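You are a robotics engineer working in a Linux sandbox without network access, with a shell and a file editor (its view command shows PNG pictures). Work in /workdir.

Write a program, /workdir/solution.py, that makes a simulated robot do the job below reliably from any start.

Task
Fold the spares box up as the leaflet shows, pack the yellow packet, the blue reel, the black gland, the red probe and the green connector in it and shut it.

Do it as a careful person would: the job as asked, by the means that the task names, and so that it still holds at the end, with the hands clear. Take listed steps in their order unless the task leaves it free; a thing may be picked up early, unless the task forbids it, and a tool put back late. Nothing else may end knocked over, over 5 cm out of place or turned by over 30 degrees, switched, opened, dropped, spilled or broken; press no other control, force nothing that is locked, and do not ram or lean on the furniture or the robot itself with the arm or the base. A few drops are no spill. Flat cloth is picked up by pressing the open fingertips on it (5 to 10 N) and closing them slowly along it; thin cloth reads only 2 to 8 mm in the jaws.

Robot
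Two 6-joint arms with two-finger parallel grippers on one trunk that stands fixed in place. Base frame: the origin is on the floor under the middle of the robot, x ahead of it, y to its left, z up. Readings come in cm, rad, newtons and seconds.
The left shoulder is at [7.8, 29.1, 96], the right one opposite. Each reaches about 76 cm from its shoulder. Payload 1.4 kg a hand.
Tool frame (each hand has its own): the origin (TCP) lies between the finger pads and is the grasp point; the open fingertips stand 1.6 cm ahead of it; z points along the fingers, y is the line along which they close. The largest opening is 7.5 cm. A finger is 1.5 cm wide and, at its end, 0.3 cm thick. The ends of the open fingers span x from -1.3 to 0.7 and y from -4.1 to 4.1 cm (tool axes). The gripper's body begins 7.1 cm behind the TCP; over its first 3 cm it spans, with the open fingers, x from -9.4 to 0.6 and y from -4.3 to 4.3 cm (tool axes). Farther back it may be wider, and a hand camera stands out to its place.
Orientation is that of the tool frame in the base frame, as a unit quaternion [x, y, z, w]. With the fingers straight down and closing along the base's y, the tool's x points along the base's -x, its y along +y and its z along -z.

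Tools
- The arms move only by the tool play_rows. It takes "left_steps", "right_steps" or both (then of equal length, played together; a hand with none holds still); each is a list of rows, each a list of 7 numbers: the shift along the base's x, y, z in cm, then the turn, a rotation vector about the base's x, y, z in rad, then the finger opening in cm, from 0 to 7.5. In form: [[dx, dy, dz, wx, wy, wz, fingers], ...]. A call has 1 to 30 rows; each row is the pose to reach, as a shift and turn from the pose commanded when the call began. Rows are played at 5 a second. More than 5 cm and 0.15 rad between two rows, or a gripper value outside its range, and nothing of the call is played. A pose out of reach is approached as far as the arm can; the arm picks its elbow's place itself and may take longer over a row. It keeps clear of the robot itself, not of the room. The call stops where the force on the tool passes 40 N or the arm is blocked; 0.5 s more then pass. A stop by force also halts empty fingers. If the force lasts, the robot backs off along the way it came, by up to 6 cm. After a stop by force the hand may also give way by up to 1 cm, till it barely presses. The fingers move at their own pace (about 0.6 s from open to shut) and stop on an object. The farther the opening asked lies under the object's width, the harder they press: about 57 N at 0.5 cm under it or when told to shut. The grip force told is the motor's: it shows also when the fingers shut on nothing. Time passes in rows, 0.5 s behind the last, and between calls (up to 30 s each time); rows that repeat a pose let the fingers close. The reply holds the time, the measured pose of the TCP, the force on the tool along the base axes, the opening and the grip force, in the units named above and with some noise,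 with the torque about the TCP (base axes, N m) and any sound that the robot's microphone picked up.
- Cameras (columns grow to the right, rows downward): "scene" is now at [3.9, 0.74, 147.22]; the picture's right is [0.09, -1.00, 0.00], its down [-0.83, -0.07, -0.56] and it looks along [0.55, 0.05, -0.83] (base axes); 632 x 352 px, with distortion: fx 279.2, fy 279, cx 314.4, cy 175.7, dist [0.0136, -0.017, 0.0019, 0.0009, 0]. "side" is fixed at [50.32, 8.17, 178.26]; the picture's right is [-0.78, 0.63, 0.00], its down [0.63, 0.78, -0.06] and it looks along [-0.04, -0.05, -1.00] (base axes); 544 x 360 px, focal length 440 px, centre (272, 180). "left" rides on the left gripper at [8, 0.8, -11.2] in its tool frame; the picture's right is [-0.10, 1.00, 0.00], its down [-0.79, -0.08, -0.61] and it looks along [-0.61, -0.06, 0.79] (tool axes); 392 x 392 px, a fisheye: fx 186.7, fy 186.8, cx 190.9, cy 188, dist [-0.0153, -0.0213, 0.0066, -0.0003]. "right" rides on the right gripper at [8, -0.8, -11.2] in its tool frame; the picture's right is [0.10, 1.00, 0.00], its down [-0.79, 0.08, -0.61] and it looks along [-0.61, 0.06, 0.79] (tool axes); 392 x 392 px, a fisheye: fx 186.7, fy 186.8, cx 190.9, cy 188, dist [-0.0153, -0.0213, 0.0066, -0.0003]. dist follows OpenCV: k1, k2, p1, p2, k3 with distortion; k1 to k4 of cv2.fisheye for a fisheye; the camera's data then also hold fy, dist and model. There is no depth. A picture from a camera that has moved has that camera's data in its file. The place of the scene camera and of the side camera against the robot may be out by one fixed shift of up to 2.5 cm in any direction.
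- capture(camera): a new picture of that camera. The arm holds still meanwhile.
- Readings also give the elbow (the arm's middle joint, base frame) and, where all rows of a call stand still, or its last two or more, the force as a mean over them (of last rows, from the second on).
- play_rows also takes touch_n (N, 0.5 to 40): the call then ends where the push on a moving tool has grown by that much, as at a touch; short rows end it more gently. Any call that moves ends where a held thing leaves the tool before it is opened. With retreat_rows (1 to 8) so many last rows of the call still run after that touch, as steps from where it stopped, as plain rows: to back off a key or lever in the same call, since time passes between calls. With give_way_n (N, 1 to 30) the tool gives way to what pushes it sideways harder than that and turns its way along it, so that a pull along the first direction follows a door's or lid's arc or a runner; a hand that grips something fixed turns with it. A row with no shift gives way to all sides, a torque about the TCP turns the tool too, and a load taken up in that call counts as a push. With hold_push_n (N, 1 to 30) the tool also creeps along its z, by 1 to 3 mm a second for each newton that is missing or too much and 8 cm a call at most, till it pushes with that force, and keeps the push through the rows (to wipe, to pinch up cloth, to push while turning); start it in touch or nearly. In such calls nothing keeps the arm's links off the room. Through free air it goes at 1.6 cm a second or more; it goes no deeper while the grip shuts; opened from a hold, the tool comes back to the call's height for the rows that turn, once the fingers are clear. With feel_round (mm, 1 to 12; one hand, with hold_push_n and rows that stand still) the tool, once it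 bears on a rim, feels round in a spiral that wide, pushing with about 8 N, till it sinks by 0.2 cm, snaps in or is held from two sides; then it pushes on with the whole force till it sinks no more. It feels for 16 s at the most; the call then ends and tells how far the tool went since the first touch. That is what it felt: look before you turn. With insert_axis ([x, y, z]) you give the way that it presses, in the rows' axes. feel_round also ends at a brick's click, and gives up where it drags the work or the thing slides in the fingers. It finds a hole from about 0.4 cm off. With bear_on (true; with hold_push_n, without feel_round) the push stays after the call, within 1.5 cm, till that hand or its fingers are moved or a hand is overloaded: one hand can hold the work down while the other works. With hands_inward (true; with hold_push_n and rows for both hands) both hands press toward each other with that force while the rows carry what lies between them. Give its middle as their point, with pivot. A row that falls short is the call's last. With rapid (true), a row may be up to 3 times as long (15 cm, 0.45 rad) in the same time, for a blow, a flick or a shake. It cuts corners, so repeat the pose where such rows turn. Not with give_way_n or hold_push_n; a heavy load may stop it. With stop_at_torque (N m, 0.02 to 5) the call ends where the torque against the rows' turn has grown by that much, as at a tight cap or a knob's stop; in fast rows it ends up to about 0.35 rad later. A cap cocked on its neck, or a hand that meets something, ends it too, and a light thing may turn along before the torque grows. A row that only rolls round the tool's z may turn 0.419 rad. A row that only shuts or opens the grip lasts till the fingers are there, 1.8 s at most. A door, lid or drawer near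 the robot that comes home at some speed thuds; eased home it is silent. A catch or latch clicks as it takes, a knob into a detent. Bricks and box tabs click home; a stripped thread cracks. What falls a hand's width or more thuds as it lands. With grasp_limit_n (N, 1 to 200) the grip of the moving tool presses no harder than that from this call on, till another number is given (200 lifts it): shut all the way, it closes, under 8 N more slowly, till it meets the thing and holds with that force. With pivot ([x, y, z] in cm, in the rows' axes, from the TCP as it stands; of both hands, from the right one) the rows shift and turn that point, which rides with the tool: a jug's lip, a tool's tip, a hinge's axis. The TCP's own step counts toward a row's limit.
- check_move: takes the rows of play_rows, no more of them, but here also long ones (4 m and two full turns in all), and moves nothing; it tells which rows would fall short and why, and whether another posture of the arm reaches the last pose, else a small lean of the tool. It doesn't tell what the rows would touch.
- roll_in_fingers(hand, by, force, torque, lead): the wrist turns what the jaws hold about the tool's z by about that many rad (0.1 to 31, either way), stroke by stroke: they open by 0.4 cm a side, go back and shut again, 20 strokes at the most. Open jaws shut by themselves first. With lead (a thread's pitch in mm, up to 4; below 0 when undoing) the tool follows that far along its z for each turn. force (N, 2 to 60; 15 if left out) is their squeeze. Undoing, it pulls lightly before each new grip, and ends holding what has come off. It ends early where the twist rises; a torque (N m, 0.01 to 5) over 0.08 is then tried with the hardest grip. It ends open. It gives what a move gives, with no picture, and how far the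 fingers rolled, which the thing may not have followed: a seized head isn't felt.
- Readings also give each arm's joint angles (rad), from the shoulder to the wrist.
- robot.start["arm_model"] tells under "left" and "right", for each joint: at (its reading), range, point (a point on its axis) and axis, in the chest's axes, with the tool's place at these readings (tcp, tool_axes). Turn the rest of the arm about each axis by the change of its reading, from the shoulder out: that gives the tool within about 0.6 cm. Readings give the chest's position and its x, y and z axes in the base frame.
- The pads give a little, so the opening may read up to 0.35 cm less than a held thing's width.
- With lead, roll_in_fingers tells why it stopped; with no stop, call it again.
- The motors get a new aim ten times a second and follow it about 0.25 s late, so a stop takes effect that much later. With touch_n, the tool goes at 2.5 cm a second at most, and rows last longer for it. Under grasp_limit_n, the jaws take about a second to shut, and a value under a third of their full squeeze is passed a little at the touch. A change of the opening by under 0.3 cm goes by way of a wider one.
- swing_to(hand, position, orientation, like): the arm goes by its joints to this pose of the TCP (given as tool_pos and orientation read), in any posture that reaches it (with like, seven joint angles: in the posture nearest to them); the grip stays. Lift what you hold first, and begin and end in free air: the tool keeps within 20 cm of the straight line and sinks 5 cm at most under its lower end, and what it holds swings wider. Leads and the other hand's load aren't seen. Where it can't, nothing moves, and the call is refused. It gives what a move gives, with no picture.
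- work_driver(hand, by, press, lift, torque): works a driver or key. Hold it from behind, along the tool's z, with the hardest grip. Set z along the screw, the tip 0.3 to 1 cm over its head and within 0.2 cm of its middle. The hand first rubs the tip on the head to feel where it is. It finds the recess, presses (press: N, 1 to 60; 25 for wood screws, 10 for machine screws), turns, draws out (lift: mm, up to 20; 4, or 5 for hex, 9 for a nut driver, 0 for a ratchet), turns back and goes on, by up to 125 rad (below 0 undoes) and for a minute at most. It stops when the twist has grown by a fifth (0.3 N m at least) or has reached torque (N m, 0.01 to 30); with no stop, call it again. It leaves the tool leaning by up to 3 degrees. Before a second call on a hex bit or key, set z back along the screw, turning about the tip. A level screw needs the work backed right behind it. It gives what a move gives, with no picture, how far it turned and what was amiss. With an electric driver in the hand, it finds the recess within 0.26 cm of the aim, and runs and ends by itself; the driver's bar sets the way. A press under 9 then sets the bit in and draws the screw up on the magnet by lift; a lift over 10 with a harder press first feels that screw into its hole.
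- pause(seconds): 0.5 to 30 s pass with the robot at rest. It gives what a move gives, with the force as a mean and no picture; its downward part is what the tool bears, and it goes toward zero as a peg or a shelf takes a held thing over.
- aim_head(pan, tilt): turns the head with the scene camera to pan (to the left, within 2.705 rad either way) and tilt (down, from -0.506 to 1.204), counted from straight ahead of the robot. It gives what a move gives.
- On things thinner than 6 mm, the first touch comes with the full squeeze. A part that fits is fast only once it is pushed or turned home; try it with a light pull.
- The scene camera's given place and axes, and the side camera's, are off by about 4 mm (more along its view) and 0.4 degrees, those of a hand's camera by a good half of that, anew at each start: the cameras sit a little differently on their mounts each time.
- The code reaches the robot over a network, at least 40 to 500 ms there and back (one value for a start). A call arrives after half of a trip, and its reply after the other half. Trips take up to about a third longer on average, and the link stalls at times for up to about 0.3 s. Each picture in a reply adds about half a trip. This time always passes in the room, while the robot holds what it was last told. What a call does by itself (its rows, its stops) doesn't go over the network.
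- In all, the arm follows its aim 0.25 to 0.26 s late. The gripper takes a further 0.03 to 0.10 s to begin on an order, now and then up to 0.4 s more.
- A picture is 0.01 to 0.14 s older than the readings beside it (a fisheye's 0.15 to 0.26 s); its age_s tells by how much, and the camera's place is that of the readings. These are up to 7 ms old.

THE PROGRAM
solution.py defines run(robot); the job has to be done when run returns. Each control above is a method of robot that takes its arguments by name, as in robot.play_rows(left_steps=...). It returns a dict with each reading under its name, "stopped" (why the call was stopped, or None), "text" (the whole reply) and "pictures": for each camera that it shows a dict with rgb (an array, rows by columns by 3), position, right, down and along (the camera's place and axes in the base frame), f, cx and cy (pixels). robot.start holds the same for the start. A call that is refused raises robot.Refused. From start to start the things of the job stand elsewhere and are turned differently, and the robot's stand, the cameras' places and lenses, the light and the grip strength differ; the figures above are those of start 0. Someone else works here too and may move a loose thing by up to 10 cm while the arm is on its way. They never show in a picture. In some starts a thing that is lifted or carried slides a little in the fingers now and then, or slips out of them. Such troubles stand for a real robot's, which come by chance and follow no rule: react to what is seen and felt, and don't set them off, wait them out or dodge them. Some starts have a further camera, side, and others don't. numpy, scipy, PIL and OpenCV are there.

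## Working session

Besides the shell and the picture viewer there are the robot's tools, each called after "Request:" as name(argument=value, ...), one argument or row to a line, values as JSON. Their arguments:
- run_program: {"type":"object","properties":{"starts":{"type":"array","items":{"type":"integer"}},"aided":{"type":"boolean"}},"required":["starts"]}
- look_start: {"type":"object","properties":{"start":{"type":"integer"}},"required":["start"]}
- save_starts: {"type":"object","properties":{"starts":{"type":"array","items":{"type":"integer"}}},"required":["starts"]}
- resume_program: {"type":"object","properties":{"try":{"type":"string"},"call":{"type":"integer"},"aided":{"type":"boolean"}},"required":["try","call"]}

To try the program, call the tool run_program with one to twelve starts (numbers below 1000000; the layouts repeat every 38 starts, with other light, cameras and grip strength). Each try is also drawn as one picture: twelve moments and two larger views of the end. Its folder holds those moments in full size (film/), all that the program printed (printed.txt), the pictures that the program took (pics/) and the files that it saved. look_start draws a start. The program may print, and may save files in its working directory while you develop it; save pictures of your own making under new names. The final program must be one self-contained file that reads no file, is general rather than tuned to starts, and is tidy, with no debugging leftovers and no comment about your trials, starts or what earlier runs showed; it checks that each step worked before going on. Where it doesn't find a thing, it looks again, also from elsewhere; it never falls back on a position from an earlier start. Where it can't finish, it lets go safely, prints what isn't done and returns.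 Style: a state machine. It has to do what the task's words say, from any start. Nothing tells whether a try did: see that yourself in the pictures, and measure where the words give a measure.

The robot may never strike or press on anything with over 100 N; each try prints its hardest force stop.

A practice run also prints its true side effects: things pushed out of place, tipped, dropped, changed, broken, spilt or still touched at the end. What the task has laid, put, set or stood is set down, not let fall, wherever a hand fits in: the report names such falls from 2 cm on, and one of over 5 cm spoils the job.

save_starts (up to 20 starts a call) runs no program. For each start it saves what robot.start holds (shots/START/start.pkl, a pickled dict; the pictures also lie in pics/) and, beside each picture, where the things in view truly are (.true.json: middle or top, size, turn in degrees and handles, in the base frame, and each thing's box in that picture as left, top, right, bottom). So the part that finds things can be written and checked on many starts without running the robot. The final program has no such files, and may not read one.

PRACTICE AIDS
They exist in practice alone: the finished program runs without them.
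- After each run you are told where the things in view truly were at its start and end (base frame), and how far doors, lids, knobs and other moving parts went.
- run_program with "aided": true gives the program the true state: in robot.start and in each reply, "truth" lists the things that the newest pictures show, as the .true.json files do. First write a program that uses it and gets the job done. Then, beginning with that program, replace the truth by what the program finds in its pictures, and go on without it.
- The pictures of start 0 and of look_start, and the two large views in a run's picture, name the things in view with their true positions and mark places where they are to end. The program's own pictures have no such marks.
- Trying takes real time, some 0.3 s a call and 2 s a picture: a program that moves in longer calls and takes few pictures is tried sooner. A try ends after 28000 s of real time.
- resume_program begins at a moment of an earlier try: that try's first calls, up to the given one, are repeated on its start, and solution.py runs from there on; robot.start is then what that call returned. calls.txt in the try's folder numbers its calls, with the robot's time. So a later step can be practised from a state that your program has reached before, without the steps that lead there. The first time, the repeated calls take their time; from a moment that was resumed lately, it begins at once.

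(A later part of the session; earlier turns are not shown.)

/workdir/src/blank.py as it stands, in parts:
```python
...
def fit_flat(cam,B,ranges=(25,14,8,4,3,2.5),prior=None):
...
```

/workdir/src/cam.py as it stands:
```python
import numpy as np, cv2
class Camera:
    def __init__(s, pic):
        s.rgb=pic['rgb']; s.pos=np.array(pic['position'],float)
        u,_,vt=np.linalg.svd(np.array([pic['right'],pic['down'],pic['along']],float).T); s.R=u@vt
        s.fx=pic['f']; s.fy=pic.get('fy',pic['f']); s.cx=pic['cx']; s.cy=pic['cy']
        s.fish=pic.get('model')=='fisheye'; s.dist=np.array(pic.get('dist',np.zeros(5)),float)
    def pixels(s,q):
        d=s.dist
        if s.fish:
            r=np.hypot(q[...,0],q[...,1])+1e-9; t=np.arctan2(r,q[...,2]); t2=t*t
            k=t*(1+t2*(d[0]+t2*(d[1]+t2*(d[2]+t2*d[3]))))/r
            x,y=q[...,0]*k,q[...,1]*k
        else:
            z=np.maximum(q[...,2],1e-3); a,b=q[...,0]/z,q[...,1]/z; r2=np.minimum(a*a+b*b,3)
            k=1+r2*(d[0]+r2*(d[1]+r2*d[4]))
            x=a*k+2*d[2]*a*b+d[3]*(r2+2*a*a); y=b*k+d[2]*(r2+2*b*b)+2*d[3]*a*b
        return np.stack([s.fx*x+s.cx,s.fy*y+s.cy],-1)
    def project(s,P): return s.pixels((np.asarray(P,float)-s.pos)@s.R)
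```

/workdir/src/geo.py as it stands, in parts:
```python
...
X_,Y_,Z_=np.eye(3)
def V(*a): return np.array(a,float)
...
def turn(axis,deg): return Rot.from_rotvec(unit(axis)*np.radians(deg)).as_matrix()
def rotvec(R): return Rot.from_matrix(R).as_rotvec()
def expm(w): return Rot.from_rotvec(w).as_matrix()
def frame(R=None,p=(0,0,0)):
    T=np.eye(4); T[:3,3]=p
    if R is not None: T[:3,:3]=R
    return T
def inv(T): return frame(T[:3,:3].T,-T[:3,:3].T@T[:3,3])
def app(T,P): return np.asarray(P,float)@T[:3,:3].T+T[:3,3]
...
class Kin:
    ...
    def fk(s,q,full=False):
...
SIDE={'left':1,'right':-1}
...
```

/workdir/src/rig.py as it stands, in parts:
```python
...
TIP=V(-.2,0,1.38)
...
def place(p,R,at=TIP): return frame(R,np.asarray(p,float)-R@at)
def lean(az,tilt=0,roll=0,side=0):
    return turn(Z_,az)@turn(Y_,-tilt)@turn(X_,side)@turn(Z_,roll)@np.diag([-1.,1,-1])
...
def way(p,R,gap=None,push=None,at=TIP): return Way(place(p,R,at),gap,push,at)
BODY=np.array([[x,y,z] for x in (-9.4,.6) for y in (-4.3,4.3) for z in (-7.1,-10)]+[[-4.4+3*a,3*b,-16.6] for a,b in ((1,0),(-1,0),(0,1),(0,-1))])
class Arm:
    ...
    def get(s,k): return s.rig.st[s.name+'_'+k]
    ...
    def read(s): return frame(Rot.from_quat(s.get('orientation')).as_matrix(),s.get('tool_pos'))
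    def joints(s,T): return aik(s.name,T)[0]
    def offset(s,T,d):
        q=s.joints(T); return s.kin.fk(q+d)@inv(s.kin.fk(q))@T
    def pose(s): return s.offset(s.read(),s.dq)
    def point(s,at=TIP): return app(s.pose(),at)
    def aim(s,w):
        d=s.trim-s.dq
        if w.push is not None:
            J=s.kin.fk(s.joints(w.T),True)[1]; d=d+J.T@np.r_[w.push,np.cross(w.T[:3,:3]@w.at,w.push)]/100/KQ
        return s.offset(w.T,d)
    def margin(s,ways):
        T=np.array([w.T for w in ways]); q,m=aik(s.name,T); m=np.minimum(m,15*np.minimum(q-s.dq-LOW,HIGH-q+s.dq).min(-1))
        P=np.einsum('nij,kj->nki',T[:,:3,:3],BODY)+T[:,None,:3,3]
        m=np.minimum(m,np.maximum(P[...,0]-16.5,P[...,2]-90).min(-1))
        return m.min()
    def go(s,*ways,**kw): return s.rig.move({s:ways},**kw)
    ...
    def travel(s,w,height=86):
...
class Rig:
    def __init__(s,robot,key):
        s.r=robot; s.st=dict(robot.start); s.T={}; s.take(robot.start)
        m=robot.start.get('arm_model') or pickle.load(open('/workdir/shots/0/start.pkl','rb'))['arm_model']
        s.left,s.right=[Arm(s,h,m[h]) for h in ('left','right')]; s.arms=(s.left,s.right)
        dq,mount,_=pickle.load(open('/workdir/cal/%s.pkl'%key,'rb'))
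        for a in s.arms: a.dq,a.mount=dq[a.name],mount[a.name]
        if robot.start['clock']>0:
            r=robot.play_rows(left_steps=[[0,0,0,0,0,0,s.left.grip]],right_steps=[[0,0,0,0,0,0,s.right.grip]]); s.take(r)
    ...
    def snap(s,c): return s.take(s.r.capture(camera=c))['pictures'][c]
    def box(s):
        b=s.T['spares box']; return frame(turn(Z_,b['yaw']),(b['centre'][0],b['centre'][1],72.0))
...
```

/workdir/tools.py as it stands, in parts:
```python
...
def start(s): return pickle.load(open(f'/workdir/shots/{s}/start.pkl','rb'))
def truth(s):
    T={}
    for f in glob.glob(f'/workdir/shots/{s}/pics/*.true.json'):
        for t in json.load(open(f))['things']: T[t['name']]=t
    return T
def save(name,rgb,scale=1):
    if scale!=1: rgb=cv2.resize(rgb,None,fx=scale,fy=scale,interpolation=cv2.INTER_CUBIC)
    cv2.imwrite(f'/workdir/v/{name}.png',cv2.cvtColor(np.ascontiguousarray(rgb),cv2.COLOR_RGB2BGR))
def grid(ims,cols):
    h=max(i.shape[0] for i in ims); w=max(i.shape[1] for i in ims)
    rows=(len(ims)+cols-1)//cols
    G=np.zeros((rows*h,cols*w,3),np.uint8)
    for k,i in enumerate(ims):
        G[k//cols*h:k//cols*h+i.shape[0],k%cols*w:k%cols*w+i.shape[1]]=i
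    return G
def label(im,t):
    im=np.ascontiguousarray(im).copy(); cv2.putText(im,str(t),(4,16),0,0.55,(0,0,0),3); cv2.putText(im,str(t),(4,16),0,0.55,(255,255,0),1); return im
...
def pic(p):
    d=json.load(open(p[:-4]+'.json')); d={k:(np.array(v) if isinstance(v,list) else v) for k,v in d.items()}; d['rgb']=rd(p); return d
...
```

```bash
cd /workdir && head -45 $(ls -d runs/* | tail -1)/printed.txt
```

```text
left side left (4, 1, -20, np.float64(2.8114653821643287))
   down [-0.51 -0.32] a-3 6.15 0.0 -> 0.0
   grip [ 0.15 -0.4 ] a-2 4.91 4.8 -> 0.0
  stopped: stopped in row 8 (left hand): the arm was blocked (hand on something outside); the commanded pose is now the measured one
   up [0.25 1.02] a51 4.24 0.0 -> 20.8
   free [-3.11  5.78] a22 6.22 0.0 -> 20.8
   down [-1.39 -0.14] a-3 5.88 0.2 -> 5.6
   grip [ 0.82 -0.35] a0 3.24 1.9 -> 4.7
  stopped: stopped in row 8 (left hand): the arm was blocked; the commanded pose is now the measured one
   up [0.94 0.76] a51 0.0 18.0 -> 13.1
   free [-3.21  5.07] a20 1.94 0.1 -> 12.9
   down [-1.5  -0.14] a-3 5.23 0.1 -> 4.2
   grip [ 0.36 -0.4 ] a-0 3.13 2.3 -> 2.9
  stopped: stopped in row 8 (left hand): the arm was blocked; the commanded pose is now the measured one
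   up [0.87 0.83] a52 0.02 21.6 -> 11.6
  stopped: stopped in row 11 (left hand): the arm was blocked (hand on something outside); the commanded pose is now the measured one
   squeeze [-0.1   0.64] a53 0.02 21.4 -> 11.6
   free [-3.66  4.7 ] a21 1.97 0.1 -> 11.6
right side left (0, -1, -20, np.float64(3.1456259375569595))
   down [ 1.22 -0.36] a1 6.1 0.1 -> 0.1
   grip [ 1.3  -0.34] a0 4.05 13.3 -> 0.1
  stopped: stopped in row 2 (left hand): the force on the tool passed its limit at 40 N (the readings are from after the stop); the commanded pose is now the measured one
   up [ 0.87 -0.83] a49 0.0 0.1 -> 0.0
   free [-1.2   5.86] a27 1.96 0.1 -> 0.0
   down [-0.05  0.09] a1 5.83 0.0 -> 0.1
   grip [0.14 0.09] a1 4.17 2.1 -> 0.0
   up [ 0.26 -0.83] a50 0.0 40.5 -> 0.1
   free [-1.45  5.98] a27 1.98 0.1 -> 0.1
  stopped: stopped in row 2 (left hand): the force on the tool passed its limit at 40 N (the readings are from after the stop); the commanded pose is now the measured one
   down [-0.18  0.19] a-0 5.25 0.1 -> -0.0
   grip [0.4 0.2] a-0 3.64 2.0 -> -0.0
   up [ 1.4  -0.87] a54 0.0 5.7 -> 0.0
   squeeze [ 1.39 -0.87] a54 0.0 5.1 -> 0.0
   free [-1.89  6.75] a26 2.05 0.1 -> 0.0
  choose right (-90,) 11.8
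  hold [-0.6, -0.7, 26.6] [ 0.23  4.85 -0.19]
  choose left (70, 0) 4.1
   LS=12 box [39.0, 1.9, 72.1] -174.0 t0 [0.2, -0.9, -0.1]
   LS=12 box [39.0, 1.9, 72.1] -174.0 t0 [-1.1, 0.2, 0.2]
   LS=12 box [39.0, 1.9, 72.1] -174.0 t0 [-0.7, 0.8, -0.3]
left front ear LS=12 box [39.0, 1.9, 72.1] -174.0 t0
  choose left (70, 0) 2.8
   LS=12 box [39.0, 1.9, 72.1] -174.0 t0 [-1.6, 0.3, -0.5]
   LS=12 box [39.0, 1.9, 72.1] -174.0 t0 [-1.5, 1.3, 0.0]
   LS=12 box [39.0, 1.9, 72.1] -174.0 t0 [-0.1, 0.5, 0.9]
```

```bash
cd /workdir && head -5 runs/025_start33/printed.txt; ls runs/025_start33/pics | head -40 | tr '\n' ' '; cat > an7.py <<'E'
import sys; sys.path.insert(0,'src')
from tools import *; from blank import *
np.set_printoptions(precision=2,suppress=True,linewidth=170)
B=frame(turn(Z_,-176),(39.9,2.1,72)); ims=[]
for f in sorted(glob.glob('runs/025_start33/pics/*.png'))[:18]:
    if not ('left' in f or 'right' in f) or '000' in f: continue
    c=Camera(pic(f)); B1,n,dg=fit_flat(c,B); im=c.rgb.copy()
    for BB,col in ((B,(255,0,0)),(B1,(0,0,255))):
        for u in c.project(app(BB,OP)): cv2.circle(im,(int(u[0]),int(u[1])),1,col,-1)
    ims.append(label(im,f[-13:-4]+' %d'%n)); D=B1@inv(B); print(f[-13:-4],n,B1[:3,3]-B[:3,3],np.degrees(rotvec(D[:3,:3])))
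save('a',grid(ims[:14],5))
E
python an7.py
```

```text
  ! ['left hand out of reach, approached as far as the arm can: row 16 (row 16: joint 4 at its end (1 is at the shoulder); short by 0.7 cm and 0.14 rad)']
cal 14 [0.16 0.12 0.11 0.17 0.22 0.21] [-0.5   1.75 -1.75  1.77  1.62  1.5  -0.09 -0.05 -0.01  0.41  0.28 -0.02  0.09  0.3  -0.06  0.06  0.96  0.41  0.13 -0.16 -0.61  0.12  0.02  0.02  0.13 -0.06  0.15]
  ik err left 2.2 [ 0.55  1.32  0.43  1.37  1.54 -0.95]
  ik err left 2.3 [ 0.55  1.37  0.48  1.32  1.54 -0.95]
  ik err left 2.1 [ 0.55  1.4   0.51  1.27  1.54 -0.95]
000_left.json 000_left.png 000_right.json 000_right.png 000_scene.json 000_scene.png 000_side.json 000_side.png 003_left.json 003_left.png 006_left.json 006_left.png 008_left.json 008_left.png 011_left.json 011_left.png 013_left.json 013_left.png 015_left.json 015_left.png 018_left.json 018_left.png 022_right.json 022_right.png 024_right.json 024_right.png 027_right.json 027_right.png 029_right.json 029_right.png 032_right.json 032_right.png 034_right.json 034_right.png 037_right.json 037_right.png /003_left 205 [-0.41 -1.09  0.39] [-2.21 -0.8  -2.05]
/006_left 118 [-0.64 -0.86  0.38] [-1.63  0.49 -1.14]
/008_left 139 [ 0.36 -1.33  0.53] [-2.89 -1.07 -2.03]
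/011_left 191 [-0.65 -0.99  0.46] [-2.57 -0.48 -1.44]
/013_left 172 [-0.39 -1.04  0.46] [-1.78 -0.3  -1.9 ]
/015_left 195 [-0.14 -0.54  0.67] [-1.78 -2.35 -1.79]
/018_left 185 [-0.81 -1.25  0.29] [-1.94  0.13 -1.77]
022_right 209 [-0.57  0.69 -0.4 ] [0.82 0.43 0.83]
024_right 145 [-0.05  0.23 -0.24] [1.03 0.4  0.22]
027_right 142 [-0.59  0.65 -0.27] [1.12 0.48 0.44]
029_right 186 [-0.48  0.41 -0.24] [ 1.11  0.46 -0.02]
032_right 137 [ 0.09  0.55 -0.27] [0.99 0.49 1.09]
034_right 181 [0.11 0.75 0.15] [ 1.23 -0.44  0.67]
037_right 176 [-0.37  0.45 -0.55] [0.5  0.44 0.41]
```

View /workdir/v/a.png

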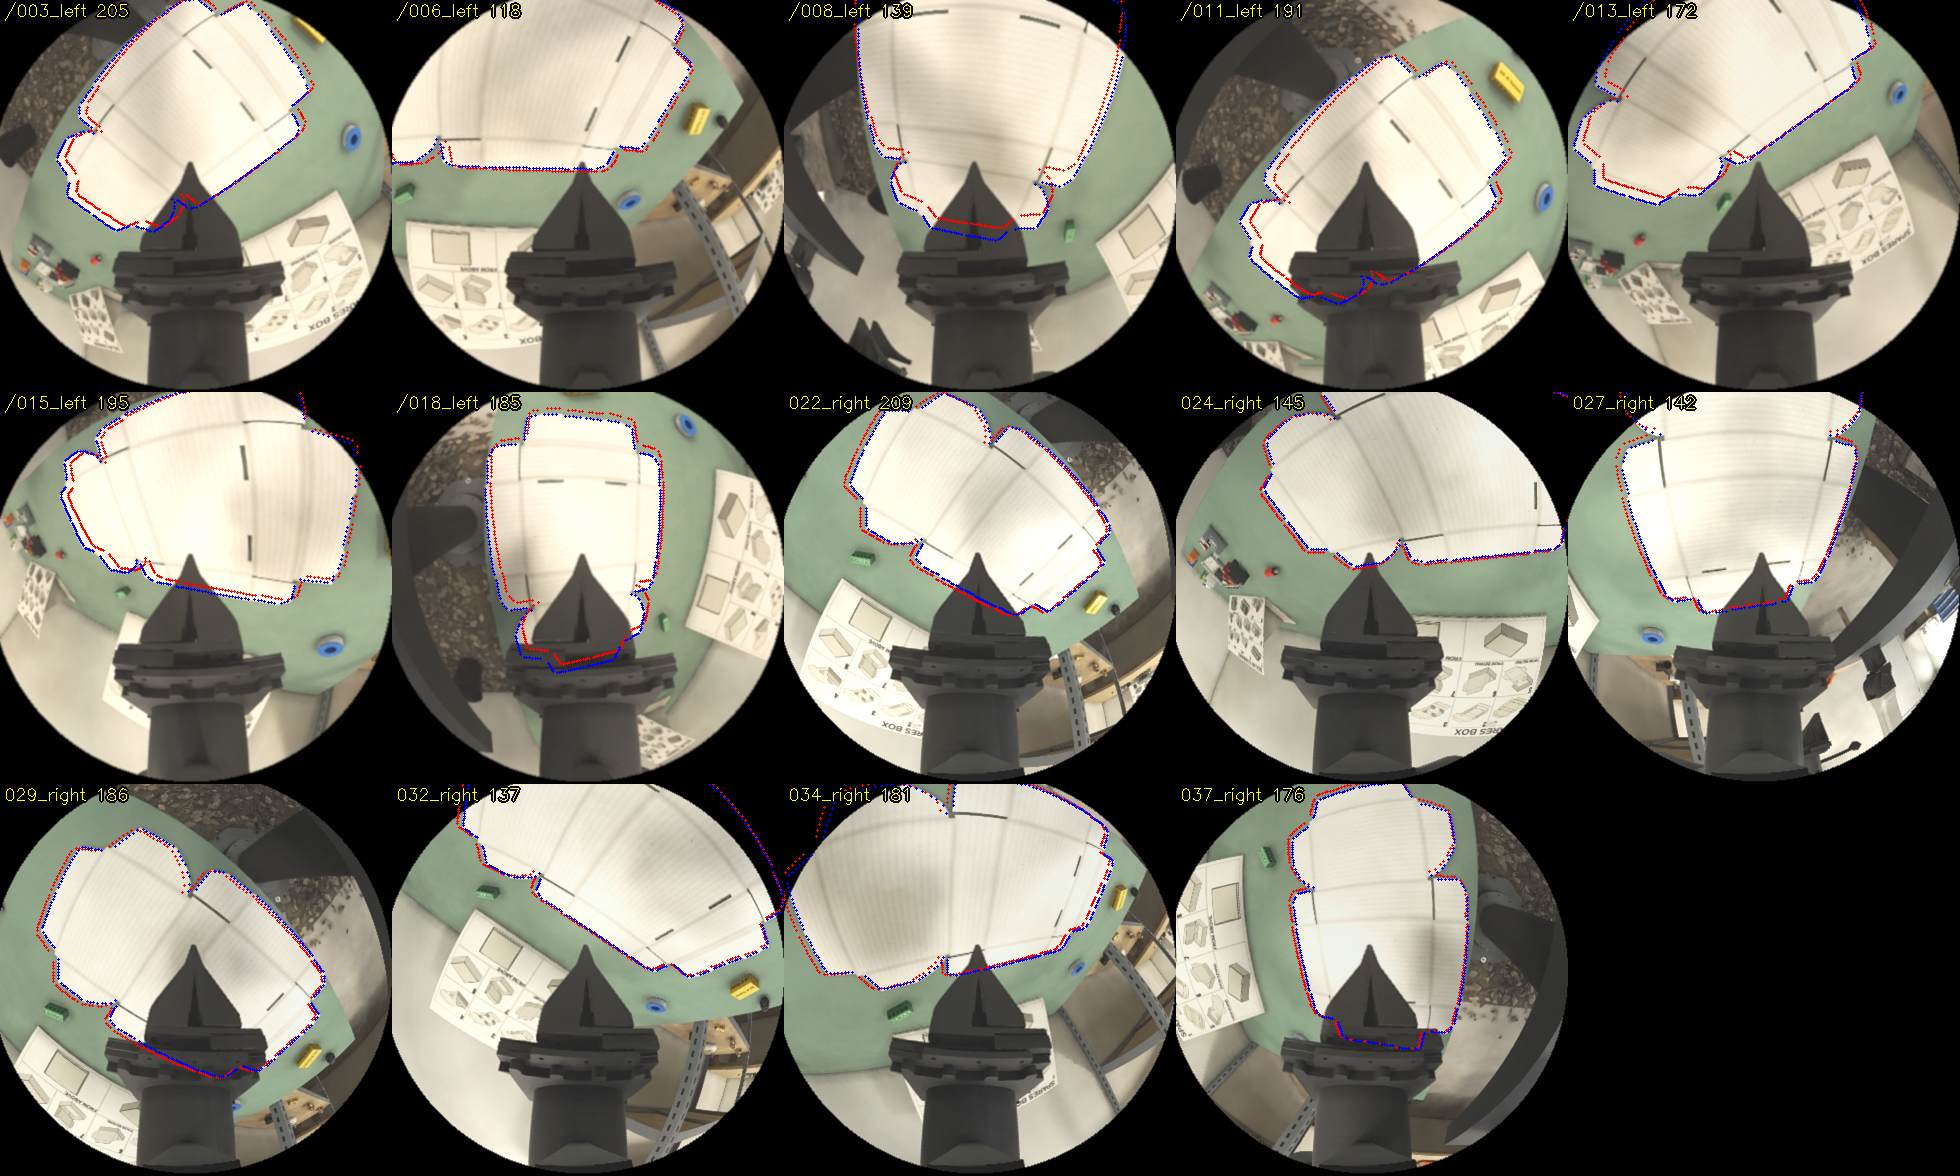

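```bash
cd /workdir && cat > an8.py <<'E'
import sys; sys.path.insert(0,'src')
from tools import *; from blank import *; from rig import *
from scipy.optimize import least_squares
run=sys.argv[1]; st=int(sys.argv[2]); S=start(st); b=truth(st)['spares box']
B=frame(turn(Z_,b['yaw']),(*b['centre'][:2],72))
for h in ('left','right'):
    k=Kin(S['arm_model'][h],frame(None,(0,0,96)))
    c=Camera(S['pictures'][h]); M=inv(frame(Rot.from_quat(S[h+'_orientation']).as_matrix(),S[h+'_tool_pos']))@frame(c.R,c.pos)
    D=[]
    for f in sorted(glob.glob('runs/%s/pics/*%s.png'%(run,h)))[1:8]:
        c=Camera(pic(f)); B1,n,dg=fit_flat(c,B); ok=dg['ok']&(np.abs(dg['e'])<1.2)
        P=dg['P'][ok]; uv=c.project(app(B1,P)); tg=c.project(app(B1,P+np.cross(Z_,ON[ok])*.05))-uv
        n=np.stack([tg[:,1],-tg[:,0]],1); n/=np.linalg.norm(n,axis=1)[:,None]; n*=np.sign(((c.project(app(B1,P+ON[ok]*.05))-uv)*n).sum(1))[:,None]
        T=frame(c.R,c.pos)@inv(M); q=aik(h,T)[0]; D.append((c,q,inv(k.fk(q))@T,P,dg['goal'][ok],n)); print(round(dg['e'][ok].std(),2),end=' ')
    print()
    def torque(q):
        T,J,P=k.fk(q,True); A=J[3:].T
        ms=[(1,(P[1]+P[2])/2,1.5),(2,(P[2]+P[3])/2,1.0),(3,P[4],.8),(5,app(T,(-3,0,-10)),.9)]
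        return np.array([sum(A[i]@np.cross(p-P[i],-Z_*9.81*m)/100 for j,p,m in ms if j>=i) for i in range(6)])
    tq=np.array([torque(d[1]) for d in D]); tq-=tq.mean(0)
    def f(x,pr):
        E=[]; Mo=frame(expm(x[9:12]/57.3),x[6:9]); Bc=B@frame(turn(Z_,x[14]),(x[12],x[13],0))
        for (c,q,R,P,goal,n),t in zip(D,tq):
            C=k.fk(q+(x[:6]+t*x[16:22])/57.3)@R@Mo@M
            E.append(((c.pixels(app(inv(C)@Bc,P))-goal)*n).sum(1)+x[15])
        f.E=np.concatenate(E); return np.r_[f.E/1.0,x/pr]
    for name,pr in (('base',[1]*3+[2.5]*3+[.25]*3+[.3]*3+[.05,.05,.3]+[1e-3]+[1e-4]*6),('bias',[1]*3+[2.5]*3+[.25]*3+[.3]*3+[.05,.05,.3]+[1]+[1e-4]*6),('grav',[1]*3+[2.5]*3+[.25]*3+[.3]*3+[.05,.05,.3]+[1]+[.5]*6)):
        r=least_squares(f,np.zeros(22),args=(np.array(pr),)); x=r.x; f(x,np.array(pr))
        T=place((40,0,72),lean(0)); q=aik(h,T)[0]
        print(h,name,'rms %.3f'%f.E.std(),x[:6],x[6:9],x[9:12],x[15].round(2),x[16:],'tip',app(k.fk(q+x[:6]/57.3),TIP)-app(k.fk(q),TIP))
E
python an8.py 025_start33 33; python an8.py 016_start25 25
```

```text
0.15 0.22 0.2 0.16 0.17 0.2 0.2 
left base rms 0.962 [-0.64  1.28 -0.54  1.67  1.7   2.01] [-0.06 -0.04 -0.05] [ 0.72 -0.24 -0.02] 0.0 [-0.  0.  0.  0. -0. -0.] tip [-0.09  1.24 -0.74]
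left bias rms 0.965 [-0.63  1.18 -0.53  1.69  1.75  1.99] [-0.02 -0.05 -0.06] [ 0.75 -0.26 -0.02] 0.3 [-0.  0.  0.  0. -0. -0.] tip [-0.06  1.23 -0.67]
left grav rms 0.619 [-0.6   1.36 -1.04  1.71  1.77  1.92] [-0.08 -0.09 -0.  ] [ 0.57 -0.1  -0.02] 0.24 [ 0.    0.06 -0.01  0.85 -1.08  0.37] tip [ 0.11  1.08 -0.64]
0.25 0.2 0.27 0.31 0.16 0.23 0.27 
right base rms 0.466 [-0.1  -0.08  1.27 -0.7   1.02  0.51] [ 0.04 -0.12 -0.83] [ 0.14 -0.15  0.02] 0.0 [ 0. -0.  0.  0. -0. -0.] tip [-0.1  -0.55 -0.45]
right bias rms 0.441 [-0.05 -0.27  1.29 -0.65  1.11  0.46] [ 0.1  -0.13 -0.88] [ 0.06 -0.18  0.02] 0.58 [-0. -0.  0.  0. -0. -0.] tip [-0.08 -0.52 -0.32]
right grav rms 0.385 [-0.16  0.4  -0.26  0.31  0.89  0.44] [ 0.18 -0.09 -0.73] [ 0.22 -0.26  0.02] 0.48 [ 0.   -0.02 -0.26  0.64 -0.08  0.27] tip [ 0.14 -0.37 -0.24]
0.16 0.21 0.23 0.17 0.16 0.21 0.14 
left base rms 0.815 [-0.98  1.79 -0.73  4.17  2.8  -1.23] [ 0.09 -0.38 -0.24] [0.46 0.42 0.06] 0.0 [ 0. -0.  0.  0. -0. -0.] tip [-0.67  2.68 -0.85]
left bias rms 0.814 [-1.01  1.43 -0.69  4.25  2.86 -1.28] [ 0.21 -0.37 -0.25] [0.55 0.31 0.06] 0.95 [-0. -0.  0.  0. -0. -0.] tip [-0.57  2.66 -0.6 ]
left grav rms 0.684 [-1.22  2.88 -2.89  4.76  2.55 -1.06] [ 0.21 -0.38 -0.35] [0.19 0.34 0.06] 0.63 [ 0.   -0.15  0.18  0.4  -2.1  -0.45] tip [-0.12  2.37 -0.93]
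0.21 0.3 0.22 0.25 0.24 0.24 0.28 
right base rms 0.450 [-0.65  0.42  0.35 -0.29  0.31  1.26] [-0.11  0.04 -0.3 ] [0.12 0.28 0.01] 0.0 [-0. -0.  0.  0.  0.  0.] tip [ 0.18 -0.54 -0.47]
right bias rms 0.417 [-0.62  0.27  0.31 -0.16  0.38  1.22] [-0.07  0.03 -0.36] [0.06 0.25 0.01] 0.6 [ 0. -0.  0.  0.  0.  0.] tip [ 0.21 -0.52 -0.34]
right grav rms 0.320 [-0.66  0.29 -0.63  0.76  0.23  1.23] [0.03 0.   0.01] [0.08 0.22 0.02] 0.49 [-0.    0.02 -0.04  0.61  0.79  0.14] tip [ 0.34 -0.4   0.04]
```

```bash
cd /workdir && cat > solution.py <<'E'
import sys; sys.path.insert(0,'/workdir/src')
from ops import *
def run(robot):
    g=Rig(robot,33); rng=np.random.default_rng(1); B=g.box()
    g.left.travel(way((30,28,92),lean(0))); g.right.travel(way((30,-30,92),lean(0)))
    for arm in g.arms:
        sg=SIDE[arm.name]; n=0
        while n<36:
            p=app(B,(rng.uniform(-9,9),rng.uniform(-10,8) if sg>0 else rng.uniform(0,22),rng.uniform(5,14)))
            R=turn(X_,rng.uniform(-40,25)*sg)@turn(Y_,rng.uniform(-45,45))@lean(rng.uniform(-170,170)); w=way(p,R,7.5*(n%2))
            if arm.margin([w])<1.5 or app(w.T,BODY)[:,2].min()<77: continue
            look=R@V(-.61,0,.79); eye=app(w.T,(8,0,-11.2))
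            if look[2]>-.5 or eye[2]<80: continue
            c=app(inv(B),eye+look*(72-eye[2])/look[2])
            if abs(c[0])>14 or abs(c[1]-5)>20: continue
            arm.travel(w,80); arm.go(w,hold=3); g.snap(arm.name); n+=1
        arm.travel(way((30,30*sg,92),lean(0)))
E
```

```text
(no output)
```

Request:
run_program(
  starts=[33],
  aided=true,
)

```text
start 33: the program ran to its end; ended at 398 s after 225 calls; force stops 0; side effects: none; picture: runs/028_start33/film.png
truly, at the start (base frame, cm): spares box middle [39.9, 2.1, 72.1], turned -176.0 degrees; yellow packet middle [37.2, 27.1, 73.0], turned 24.0 degrees; spares box inside top [39.9, 1.9, 72.3], turned -176.0 degrees; blue reel middle [60.2, 26.9, 72.9], turned -42.0 degrees; black gland middle [33.8, 36.4, 73.1], turned 178.0 degrees; red probe middle [52.7, -43.5, 73.0], turned 3.0 degrees; green connector middle [60.2, -18.3, 73.0], turned -63.0 degrees; surge arrester socket middle [37.0, -58.5, 74.3], turned -83.0 degrees; black plug-in fuse middle [35.0, -66.0, 73.1], turned -86.0 degrees; black fuse holder middle [50.0, -60.5, 75.1], turned -94.0 degrees; red fuse holder middle [50.0, -66.5, 75.1], turned -85.0 degrees; red plug-in fuse middle [35.0, -72.0, 73.1], turned -98.0 degrees; spares box right front ear middle [27.5, 11.0, 72.1], turned to -0.0 degrees (shut 90.0, open 0.0); spares box inner wall middle [38.8, 17.5, 72.1], turned to -0.0 degrees (shut 90.0, open 0.0); spares box wall top middle [39.0, 14.7, 72.1], turned to -0.0 degrees (shut 90.0, open 0.0); spares box front wall middle [39.2, 11.8, 72.1], turned to -0.0 degrees (shut 90.0, open 0.0)
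truly, at the end (base frame, cm): spares box middle [39.9, 2.1, 72.1], turned -176.0 degrees; yellow packet middle [37.2, 27.1, 73.0], turned 24.0 degrees; spares box inside top [39.9, 1.9, 72.3], turned -176.0 degrees; blue reel middle [60.2, 26.9, 72.9], turned -42.0 degrees; black gland middle [33.8, 36.4, 73.1], turned 178.0 degrees; red probe middle [52.7, -43.5, 73.0], turned 3.0 degrees; green connector middle [60.2, -18.3, 73.0], turned -63.0 degrees; spares box right lid wing middle [30.7, -17.8, 72.1], turned to 0.0 degrees (shut 90.0, open 0.0); spares box lid flap middle [41.9, -25.5, 72.1], turned to 0.0 degrees (shut 90.0, open 0.0); spares box inner wall middle [38.8, 17.5, 72.1], turned to -0.0 degrees (shut 90.0, open 0.0); spares box wall top middle [39.0, 14.7, 72.1], turned to -0.0 degrees (shut 90.0, open 0.0); spares box lid middle [41.3, -16.8, 72.1], turned to 0.0 degrees (shut 90.0, open 0.0); spares box right front ear middle [27.5, 11.0, 72.1], turned to -0.0 degrees (shut 90.0, open 0.0); spares box front wall middle [39.2, 11.8, 72.1], turned to -0.0 degrees (shut 90.0, open 0.0); spares box right back ear middle [28.9, -8.4, 72.1], turned to 0.0 degrees (shut 90.0, open 0.0); spares box back wall middle [40.6, -7.6, 72.1], turned to -0.0 degrees (shut 90.0, open 0.0)
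truly, parts that move: spares box right front ear turns from 90 (shut) to 0 (open) degrees: -0 at the start, -0 to -0 on the way, -0 at the end; spares box inner wall turns from 90 (shut) to 0 (open) degrees: -0 at the start, -0 to -0 on the way, -0 at the end; spares box wall top turns from 90 (shut) to 0 (open) degrees: -0 at the start, -0 to -0 on the way, -0 at the end; spares box front wall turns from 90 (shut) to 0 (open) degrees: -0 at the start, -0 to -0 on the way, -0 at the end; spares box right lid wing turns from 90 (shut) to 0 (open) degrees: 0 at the start, 0 to 0 on the way, 0 at the end; spares box lid flap turns from 90 (shut) to 0 (open) degrees: 0 at the start, 0 to 0 on the way, 0 at the end; spares box lid turns from 90 (shut) to 0 (open) degrees: 0 at the start, 0 to 0 on the way, 0 at the end; spares box right back ear turns from 90 (shut) to 0 (open) degrees: 0 at the start, 0 to 0 on the way, 0 at the end
```

```bash
cd /workdir && cat > an9.py <<'E'
import sys; sys.path.insert(0,'src')
from tools import *; from blank import *; from rig import *
from scipy.optimize import least_squares
run=sys.argv[1]; st=int(sys.argv[2]); S=start(st); b=truth(st)['spares box']
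B=frame(turn(Z_,b['yaw']),(*b['centre'][:2],72)); OUT={}
for h in ('left','right'):
    k=Kin(S['arm_model'][h],frame(None,(0,0,96)))
    c=Camera(S['pictures'][h]); M=inv(frame(Rot.from_quat(S[h+'_orientation']).as_matrix(),S[h+'_tool_pos']))@frame(c.R,c.pos)
    D=[]
    for f in sorted(glob.glob('runs/%s/pics/*%s.png'%(run,h)))[1:]:
        c=Camera(pic(f)); B1,n,dg=fit_flat(c,B)
        if n<90: continue
        ok=dg['ok']&(np.abs(dg['e'])<1.2)
        P=dg['P'][ok]; uv=c.project(app(B1,P)); tg=c.project(app(B1,P+np.cross(Z_,ON[ok])*.05))-uv
        n=np.stack([tg[:,1],-tg[:,0]],1); n/=np.linalg.norm(n,axis=1)[:,None]; n*=np.sign(((c.project(app(B1,P+ON[ok]*.05))-uv)*n).sum(1))[:,None]
        T=frame(c.R,c.pos)@inv(M); q=aik(h,T)[0]
        ff=lambda d:((c.pixels(app(inv(frame(c.R,c.pos))@T@frame(expm(-d[3:6]/57.3),-d[:3])@inv(T)@B1,P))-dg['goal'][ok])*n).sum(1)+d[6]
        J=np.stack([(ff(np.eye(7)[i]*1e-3)-ff(np.zeros(7)))/1e-3 for i in range(7)],1)
        D.append(dict(q=q,T=T,true=B@inv(B1)@T,J=J,e=ff(np.zeros(7)),f=f))
    OUT[h]=(k,D); print(h,len(D),np.mean([d['e'].std() for d in D]))
pickle.dump(OUT,open('cal/views_%d.pkl'%st,'wb'))
E
python an9.py 028_start33 33
cat > an10.py <<'E'
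import sys; sys.path.insert(0,'src')
from tools import *; from rig import *
OUT=pickle.load(open('cal/views_%s.pkl'%sys.argv[1],'rb'))
for h,(k,D) in OUT.items():
    Q=np.array([d['q'] for d in D]); qm=Q.mean(0); print(h,Q.std(0))
    def torque(q):
        T,J,P=k.fk(q,True); A=J[3:].T
        ms=[(1,(P[1]+P[2])/2,1.5),(2,(P[2]+P[3])/2,1.0),(3,P[4],.8),(5,app(T,(-3,0,-10)),.9)]
        return np.array([sum(A[i]@np.cross(p-P[i],-Z_*9.81*m)/100 for j,p,m in ms if j>=i) for i in range(6)])
    for i,d in enumerate(D):
        T,J,_=k.fk(d['q'],True); R=T[:3,:3]; d['Jt']=np.vstack([R.T@J[:3]/57.3,R.T@J[3:]]); E=inv(d['T'])@d['true']
        d['y']=np.r_[E[:3,3],rotvec(E[:3,:3])*57.3]; d['tq']=torque(d['q']); d['dir']=np.sign(d['q']-D[i-1]['q'])
        p=T[:3,3]-V(40,2,72); d['Jb']=np.vstack([np.c_[R.T[:,:2],R.T@np.cross(Z_,p)/57.3],np.c_[np.zeros((3,2)),R.T@Z_]])
    feats={'none':lambda d:[], 'gain':lambda d:[d['q']-qm],'grav':lambda d:[d['tq']],'sgn':lambda d:[np.tanh(d['tq']/.05)],'dir':lambda d:[d['dir']],
           'gain+grav':lambda d:[d['q']-qm,d['tq']],'sin':lambda d:[np.sin(d['q']),np.cos(d['q'])],'sin2':lambda d:[np.sin(2*d['q']),np.cos(2*d['q'])],'grav+sgn':lambda d:[d['tq'],np.tanh(d['tq']/.05)],'gain+grav+sgn':lambda d:[d['q']-qm,d['tq'],np.tanh(d['tq']/.05)]}
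    for name,ft in feats.items():
        As=[];ys=[]
        for d in D:
            A=np.hstack([d['Jt'],np.eye(6),d['Jb']]+[d['Jt']*v for v in ft(d)]); d['A']=A
            As.append(np.c_[d['J'][:,:6]@A,d['J'][:,6]]); ys.append(d['J'][:,:6]@d['y']-d['e'])
        n=As[0].shape[1]; pr=np.r_[[1]*3+[2.5]*3+[.25]*3+[.3]*3+[.05,.05,.3],np.ones(n-15)]
        H=[a.T@a for a in As]; G=[a.T@y for a,y in zip(As,ys)]; P=np.diag(1/pr**2)
        x=np.linalg.solve(sum(H)+P,sum(G)); e=np.concatenate([a@x-y for a,y in zip(As,ys)])
        cv=np.concatenate([a@np.linalg.solve(sum(H)-hh+P,sum(G)-gg)-y for a,y,hh,gg in zip(As,ys,H,G)])
        print('%-10s rms %.3f cv %.3f'%(name,e.std(),cv.std()),x[:6],x[6:9],x[15:])
E
python an10.py 33
```

```text
left 36 0.21289477629045678
right 36 0.23887299303301013
left [0.2  0.24 0.41 0.46 0.39 1.28]
none       rms 0.712 cv 0.795 [-0.97  0.05  1.16  1.27  0.86  1.71] [-0.21 -0.07 -0.04] [0.38]
gain       rms 0.651 cv 0.772 [-0.94  0.58  0.61  1.21  0.88  1.72] [-0.24 -0.07 -0.12] [-0.68 -0.72 -0.55 -0.43  0.16  0.02  0.16]
grav       rms 0.572 cv 0.648 [-0.92 -0.91  0.66  1.12  0.94  1.68] [-0.26 -0.05  0.28] [ 0.    0.05  0.11  0.56  0.57 -1.38  0.25]
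sgn        rms 0.638 cv 0.733 [-0.91 -0.01  0.5   1.22  0.93  1.7 ] [-0.22 -0.04  0.1 ] [ 0.   -0.01  0.5   0.22  0.04  0.    0.28]
dir        rms 0.606 cv 0.707 [-0.93  0.36  0.67  1.42  0.88  1.74] [-0.19 -0.06 -0.08] [-0.11 -0.06 -0.05 -0.07  0.04 -0.04  0.41]
gain+grav  rms 0.550 cv 0.645 [-0.91  0.24 -1.19  1.48  0.94  1.69] [-0.25 -0.05  0.08] [-0.9   0.08  0.42  0.22  0.19  0.02  0.    0.03  0.22  0.41  0.67 -2.94  0.26]
sin        rms 0.590 cv 0.702 [-0.71  0.33  0.69  0.55  1.37  1.68] [-0.24 -0.06 -0.02] [-0.77 -0.08 -0.79  0.4  -0.51  0.03  0.31  0.65  0.29  1.27 -0.09 -0.08  0.24]
sin2       rms 0.588 cv 0.706 [-0.95  0.59  0.15  1.44  1.01  1.64] [-0.24 -0.06 -0.01] [-0.08  0.13  0.14  0.33 -0.04 -0.01  0.4   0.24  0.26  0.34  0.15 -0.02  0.25]
grav+sgn   rms 0.562 cv 0.654 [-0.92 -0.44  0.38  1.12  0.95  1.69] [-0.25 -0.05  0.28] [ 0.    0.04  0.09  0.48  0.27 -2.37  0.   -0.44  0.38  0.06  0.09  0.09  0.24]
gain+grav+sgn rms 0.535 cv 0.651 [-0.89  0.12 -0.72  1.63  0.97  1.73] [-0.24 -0.05  0.09] [-0.95  0.09  0.53  0.19  0.04  0.04  0.    0.04  0.23  0.25 -0.03 -2.73  0.    0.12 -0.72  0.07  0.14 -0.    0.26]
right [0.29 0.24 0.45 0.51 0.33 1.31]
none       rms 0.583 cv 0.637 [0.05 0.38 0.3  0.07 0.96 0.84] [ 0.1  -0.17 -0.83] [0.37]
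gain       rms 0.483 cv 0.540 [0.09 0.34 0.15 0.   0.97 0.78] [ 0.02 -0.17 -0.66] [-0.54 -0.99 -0.75 -0.67 -0.28  0.04  0.05]
grav       rms 0.476 cv 0.525 [ 0.02 -0.6   0.3   0.12  0.94  0.73] [ 0.05 -0.18 -0.45] [ 0.    0.03  0.04  0.47  0.87 -0.07  0.18]
sgn        rms 0.523 cv 0.578 [0.06 0.14 0.08 0.2  0.99 0.77] [ 0.09 -0.18 -0.7 ] [0.   0.14 0.08 0.13 0.05 0.09 0.32]
dir        rms 0.511 cv 0.585 [0.05 0.45 0.11 0.12 0.95 0.84] [ 0.07 -0.17 -0.78] [-0.1  -0.05 -0.02 -0.05 -0.03  0.02  0.28]
gain+grav  rms 0.445 cv 0.502 [ 0.05  0.46  0.11 -0.11  0.95  0.74] [ 0.02 -0.17 -0.54] [-0.4   0.05 -0.27  0.06 -0.2   0.02  0.   -0.05  0.04  0.55  0.45 -0.82  0.1 ]
sin        rms 0.465 cv 0.546 [-0.34  0.24  0.19 -0.14  0.26  0.82] [ 0.03 -0.17 -0.61] [-0.23 -0.58 -0.19 -0.26  0.73  0.03  0.65  0.58  0.69  0.84  0.34 -0.16  0.11]
sin2       rms 0.475 cv 0.563 [-0.05  0.27 -0.14  0.31  0.77  0.74] [ 0.05 -0.18 -0.61] [ 0.02  0.07  0.29  0.1   0.18 -0.08  0.31  0.35  0.05  0.41 -0.23 -0.09  0.18]
grav+sgn   rms 0.470 cv 0.528 [ 0.03 -0.26  0.13  0.14  0.95  0.72] [ 0.05 -0.18 -0.47] [ 0.    0.03  0.04  0.39  0.77  0.19  0.   -0.26  0.13  0.05  0.01 -0.01  0.19]
gain+grav+sgn rms 0.438 cv 0.501 [ 0.06  0.29  0.01 -0.07  0.97  0.73] [ 0.02 -0.17 -0.55] [-0.41  0.06 -0.29 -0.01 -0.29  0.01  0.   -0.05  0.05  0.41  0.18 -0.08  0.    0.29  0.01  0.05  0.02 -0.05  0.11]
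```

```bash
cd /workdir
python - <<'E'
import re
s=open('/workdir/src/rig.py').read()
s=s.replace("""    def pose(s): return s.offset(s.read(),s.dq)
""","""    def error(s,q,push=np.zeros(3),at=TIP):
        T,J,P=s.kin.fk(q,True); A=J[3:].T
        loads=[(1,(P[1]+P[2])/2,-14.7*Z_),(2,(P[2]+P[3])/2,-9.8*Z_),(3,P[4],-7.8*Z_),(5,app(T,(-3,0,-10)),-8.8*Z_),(5,app(T,at),-push)]
        tq=sum((A*np.cross(p-P,F)).sum(1)*(np.arange(6)<=j) for j,p,F in loads)/100
        return s.dq+FLEX*tq
    def pose(s,push=np.zeros(3)):
        T=s.read(); return s.offset(T,s.error(s.joints(T),push))
""")
s=s.replace("def point(s,at=TIP): return app(s.pose(),at)","def point(s,at=TIP,push=np.zeros(3)): return app(s.pose(push),at)")
s=s.replace("d=s.trim-s.dq\n","d=s.trim-s.error(s.joints(w.T),np.zeros(3) if w.push is None else w.push,w.at)\n")
s=s.replace("TIP=V(","FLEX=np.radians([.15,.04,.06,.48,.48,.48])\nTIP=V(",1)
s=s.replace("dq,mount,_=pickle","dq,mount=pickle")
open('/workdir/src/rig.py','w').write(s)
E
cat > an11.py <<'E'
import sys; sys.path.insert(0,'src')
from tools import *; from rig import *
OUT=pickle.load(open('cal/views_33.pkl','rb')); DQ={};MO={}
dz={'left':float(sys.argv[1]),'right':float(sys.argv[2])}
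for h,(k,D) in OUT.items():
    a=Arm.__new__(Arm); a.kin=k; a.dq=np.zeros(6); As=[];ys=[]
    for d in D:
        T,J,_=k.fk(d['q'],True); R=T[:3,:3]; Jt=np.vstack([R.T@J[:3]/57.3,R.T@J[3:]]); E=inv(d['T'])@d['true']
        y=np.r_[E[:3,3],rotvec(E[:3,:3])*57.3]-Jt@a.error(d['q'])*57.3
        As.append(np.c_[d['J'][:,:6]@np.hstack([Jt,np.eye(6)]),d['J'][:,6]]); ys.append(d['J'][:,:6]@y-d['e'])
    A=np.vstack(As); y=np.concatenate(ys); pr=V(1,1,1,2.5,2.5,2.5,.3,.3,.4,.3,.3,.3,1); m=np.zeros(13)
    if abs(dz[h])<5: pr[8]=1e-4; m[8]=dz[h]
    x=m+np.linalg.solve(A.T@A+np.diag(1/pr**2),A.T@(y-A@m)); print(h,(A@x-y).std(),x)
    DQ[h]=x[:6]/57.3; MO[h]=frame(expm(x[9:12]/57.3),x[6:9])
pickle.dump((DQ,MO),open('cal/33.pkl','wb'))
E
python an11.py 9 9
cat > solution.py <<'E'
import sys; sys.path.insert(0,'/workdir/src')
from ops import *
def run(robot):
    g=Rig(robot,33); B=g.box()
    g.left.travel(way((30,28,92),lean(0))); g.right.travel(way((30,-30,92),lean(0)))
    for arm in g.arms:
        sg=SIDE[arm.name]; p=app(B,(0,-4 if sg>0 else 19,.28)); az=-40 if sg>0 else 20
        for k,(ti,si,ro,gap) in enumerate([(0,0,0,0),(10,0,0,0),(20,0,0,0),(35,0,0,0),(-10,0,0,0),(-20,0,0,0),(0,0,90,0),(10,0,180-70*0,0),(0,25,0,0),(0,50,0,0),(0,25,0,4),(0,50,0,4),(0,-50,0,4),(0,0,0,0)]):
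            if ro==180: continue
            R=lean(az,ti,ro,si); at=V(-.2,0,1.38)
            if gap:
                at=min([V(-.2,s*(gap/2+.15),1.38) for s in (1,-1)],key=lambda a:(R@a)[2])
            if arm.margin([way(p,R,gap,at=at)])<.5: print('skip',ti,si); continue
            if k==0: arm.travel(way(p+Z_*3,R,gap,at=at))
            arm.go(way(p+Z_*3,R,gap,at=at),way(p+Z_*1,R,gap,at=at),hold=1); out=[]
            for F in (6,16):
                arm.go(way(p,R,gap,-Z_*F,at),step=.4,hold=3); f=arm.get('force'); out+=[f[2],arm.point(at)[2]-72.28,arm.point(at,-Z_*F)[2]-72.28]
            print(arm.name,ti,si,ro,gap,V(*out)); arm.go(way(p+Z_*3,R,gap,at=at))
        arm.travel(way((30,30*sg,92),lean(0)))
E
```

```text
left 1.1950133834539218 [-0.93 -0.18 -0.71  1.46  0.96  0.94 -0.13  0.04  0.37  0.23  0.1  -0.02  0.99]
right 0.5452150917196246 [ 0.09 -0.53 -0.13  0.13  1.02  0.56  0.06 -0.18 -0.48  0.29 -0.12  0.02  0.41]
```

Request:
run_program(
  starts=[33],
  aided=true,
)

```text
start 33: the program ran to its end; ended at 252 s after 106 calls; force stops 0; side effects: none; picture: runs/029_start33/film.png
truly, at the start (base frame, cm): spares box middle [39.9, 2.1, 72.1], turned -176.0 degrees; yellow packet middle [37.2, 27.1, 73.0], turned 24.0 degrees; spares box inside top [39.9, 1.9, 72.3], turned -176.0 degrees; blue reel middle [60.2, 26.9, 72.9], turned -42.0 degrees; black gland middle [33.8, 36.4, 73.1], turned 178.0 degrees; red probe middle [52.7, -43.5, 73.0], turned 3.0 degrees; green connector middle [60.2, -18.3, 73.0], turned -63.0 degrees; surge arrester socket middle [37.0, -58.5, 74.3], turned -83.0 degrees; black plug-in fuse middle [35.0, -66.0, 73.1], turned -86.0 degrees; black fuse holder middle [50.0, -60.5, 75.1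], turned -94.0 degrees; red fuse holder middle [50.0, -66.5, 75.1], turned -85.0 degrees; red plug-in fuse middle [35.0, -72.0, 73.1], turned -98.0 degrees; spares box right front ear middle [27.5, 11.0, 72.1], turned to -0.0 degrees (shut 90.0, open 0.0); spares box inner wall middle [38.8, 17.5, 72.1], turned to -0.0 degrees (shut 90.0, open 0.0); spares box wall top middle [39.0, 14.7, 72.1], turned to -0.0 degrees (shut 90.0, open 0.0); spares box front wall middle [39.2, 11.8, 72.1], turned to -0.0 degrees (shut 90.0, open 0.0)
truly, at the end (base frame, cm): spares box middle [39.4, 2.3, 72.2], turned -176.0 degrees; yellow packet middle [37.2, 27.1, 73.0], turned 24.0 degrees; spares box inside top [39.4, 2.2, 72.3], turned -176.0 degrees; blue reel middle [60.2, 26.9, 72.9], turned -42.0 degrees; black gland middle [33.8, 36.4, 73.1], turned 178.0 degrees; red probe middle [52.7, -43.5, 73.0], turned 3.0 degrees; green connector middle [60.2, -18.3, 73.0], turned -63.0 degrees; spares box right lid wing middle [30.2, -17.6, 72.2], turned to 0.1 degrees (shut 90.0, open 0.0); spares box lid flap middle [41.4, -25.3, 72.2], turned to 0.1 degrees (shut 90.0, open 0.0); spares box inner wall middle [38.2, 17.8, 72.2], turned to -0.0 degrees (shut 90.0, open 0.0); spares box wall top middle [38.4, 14.9, 72.2], turned to -0.0 degrees (shut 90.0, open 0.0); spares box lid middle [40.8, -16.5, 72.1], turned to 0.0 degrees (shut 90.0, open 0.0); spares box right front ear middle [27.0, 11.2, 72.2], turned to 0.0 degrees (shut 90.0, open 0.0); spares box front wall middle [38.7, 12.0, 72.2], turned to 0.0 degrees (shut 90.0, open 0.0); spares box right back ear middle [28.4, -8.2, 72.2], turned to 0.0 degrees (shut 90.0, open 0.0); spares box back wall middle [40.1, -7.4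, 72.2], turned to -0.0 degrees (shut 90.0, open 0.0)
truly, parts that move: spares box right front ear turns from 90 (shut) to 0 (open) degrees: -0 at the start, -0 to -0 on the way, 0 at the end; spares box inner wall turns from 90 (shut) to 0 (open) degrees: -0 at the start, -0 to -0 on the way, -0 at the end; spares box wall top turns from 90 (shut) to 0 (open) degrees: -0 at the start, -0 to -0 on the way, -0 at the end; spares box front wall turns from 90 (shut) to 0 (open) degrees: -0 at the start, -0 to -0 on the way, 0 at the end; spares box right lid wing turns from 90 (shut) to 0 (open) degrees: 0 at the start, 0 to 0.1 on the way, 0.1 at the end; spares box lid flap turns from 90 (shut) to 0 (open) degrees: 0 at the start, 0 to 0.1 on the way, 0.1 at the end; spares box lid turns from 90 (shut) to 0 (open) degrees: 0 at the start, 0 to 0 on the way, 0 at the end; spares box right back ear turns from 90 (shut) to 0 (open) degrees: 0 at the start, 0 to 0 on the way, 0 at the end
left 0 0 0 0 [ 6.2   0.14  0.24 15.9  -0.02  0.23]
left 10 0 0 0 [ 8.    0.35  0.44 17.2   0.12  0.36]
left 20 0 0 0 [11.2   0.47  0.58 19.3   0.27  0.55]
left 35 0 0 0 [14.7   0.66  0.83 23.    0.37  0.8 ]
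left -10 0 0 0 [ 6.4   0.15  0.27 17.8  -0.07  0.24]
skip -20 0
left 0 0 90 0 [ 7.8   0.18  0.27 16.9  -0.03  0.22]
left 0 25 0 0 [ 6.9   0.19  0.31 16.7  -0.04  0.27]
left 0 50 0 0 [ 6.8   0.09  0.27 17.9  -0.19  0.3 ]
left 0 25 0 4 [ 6.    0.19  0.3  16.9  -0.04  0.26]
left 0 50 0 4 [ 7.8   0.11  0.29 16.7  -0.21  0.25]
left 0 -50 0 4 [ 6.   -0.14  0.04 16.6  -0.5  -0.01]
left 0 0 0 0 [ 7.8   0.14  0.24 17.3  -0.04  0.21]
right 0 0 0 0 [ 6.4   0.1   0.17 16.5  -0.04  0.16]
right 10 0 0 0 [ 7.7   0.26  0.34 18.2   0.09  0.28]
right 20 0 0 0 [10.4   0.4   0.49 21.    0.22  0.45]
right 35 0 0 0 [17.9   0.54  0.68 25.9   0.25  0.62]
right -10 0 0 0 [ 7.8   0.11  0.21 16.7  -0.05  0.21]
right -20 0 0 0 [ 6.8   0.11  0.24 16.5  -0.11  0.25]
right 0 0 90 0 [ 6.8   0.14  0.22 17.4   0.    0.21]
right 0 25 0 0 [ 6.9   0.11  0.21 17.3  -0.09  0.19]
right 0 50 0 0 [ 6.3   0.01  0.18 17.7  -0.26  0.22]
right 0 25 0 4 [ 7.4   0.09  0.19 16.5  -0.09  0.17]
right 0 50 0 4 [ 5.9  -0.02  0.15 16.8  -0.31  0.13]
right 0 -50 0 4 [ 7.1  -0.01  0.16 16.   -0.3   0.13]
right 0 0 0 0 [ 6.2   0.12  0.19 16.7  -0.03  0.17]
```

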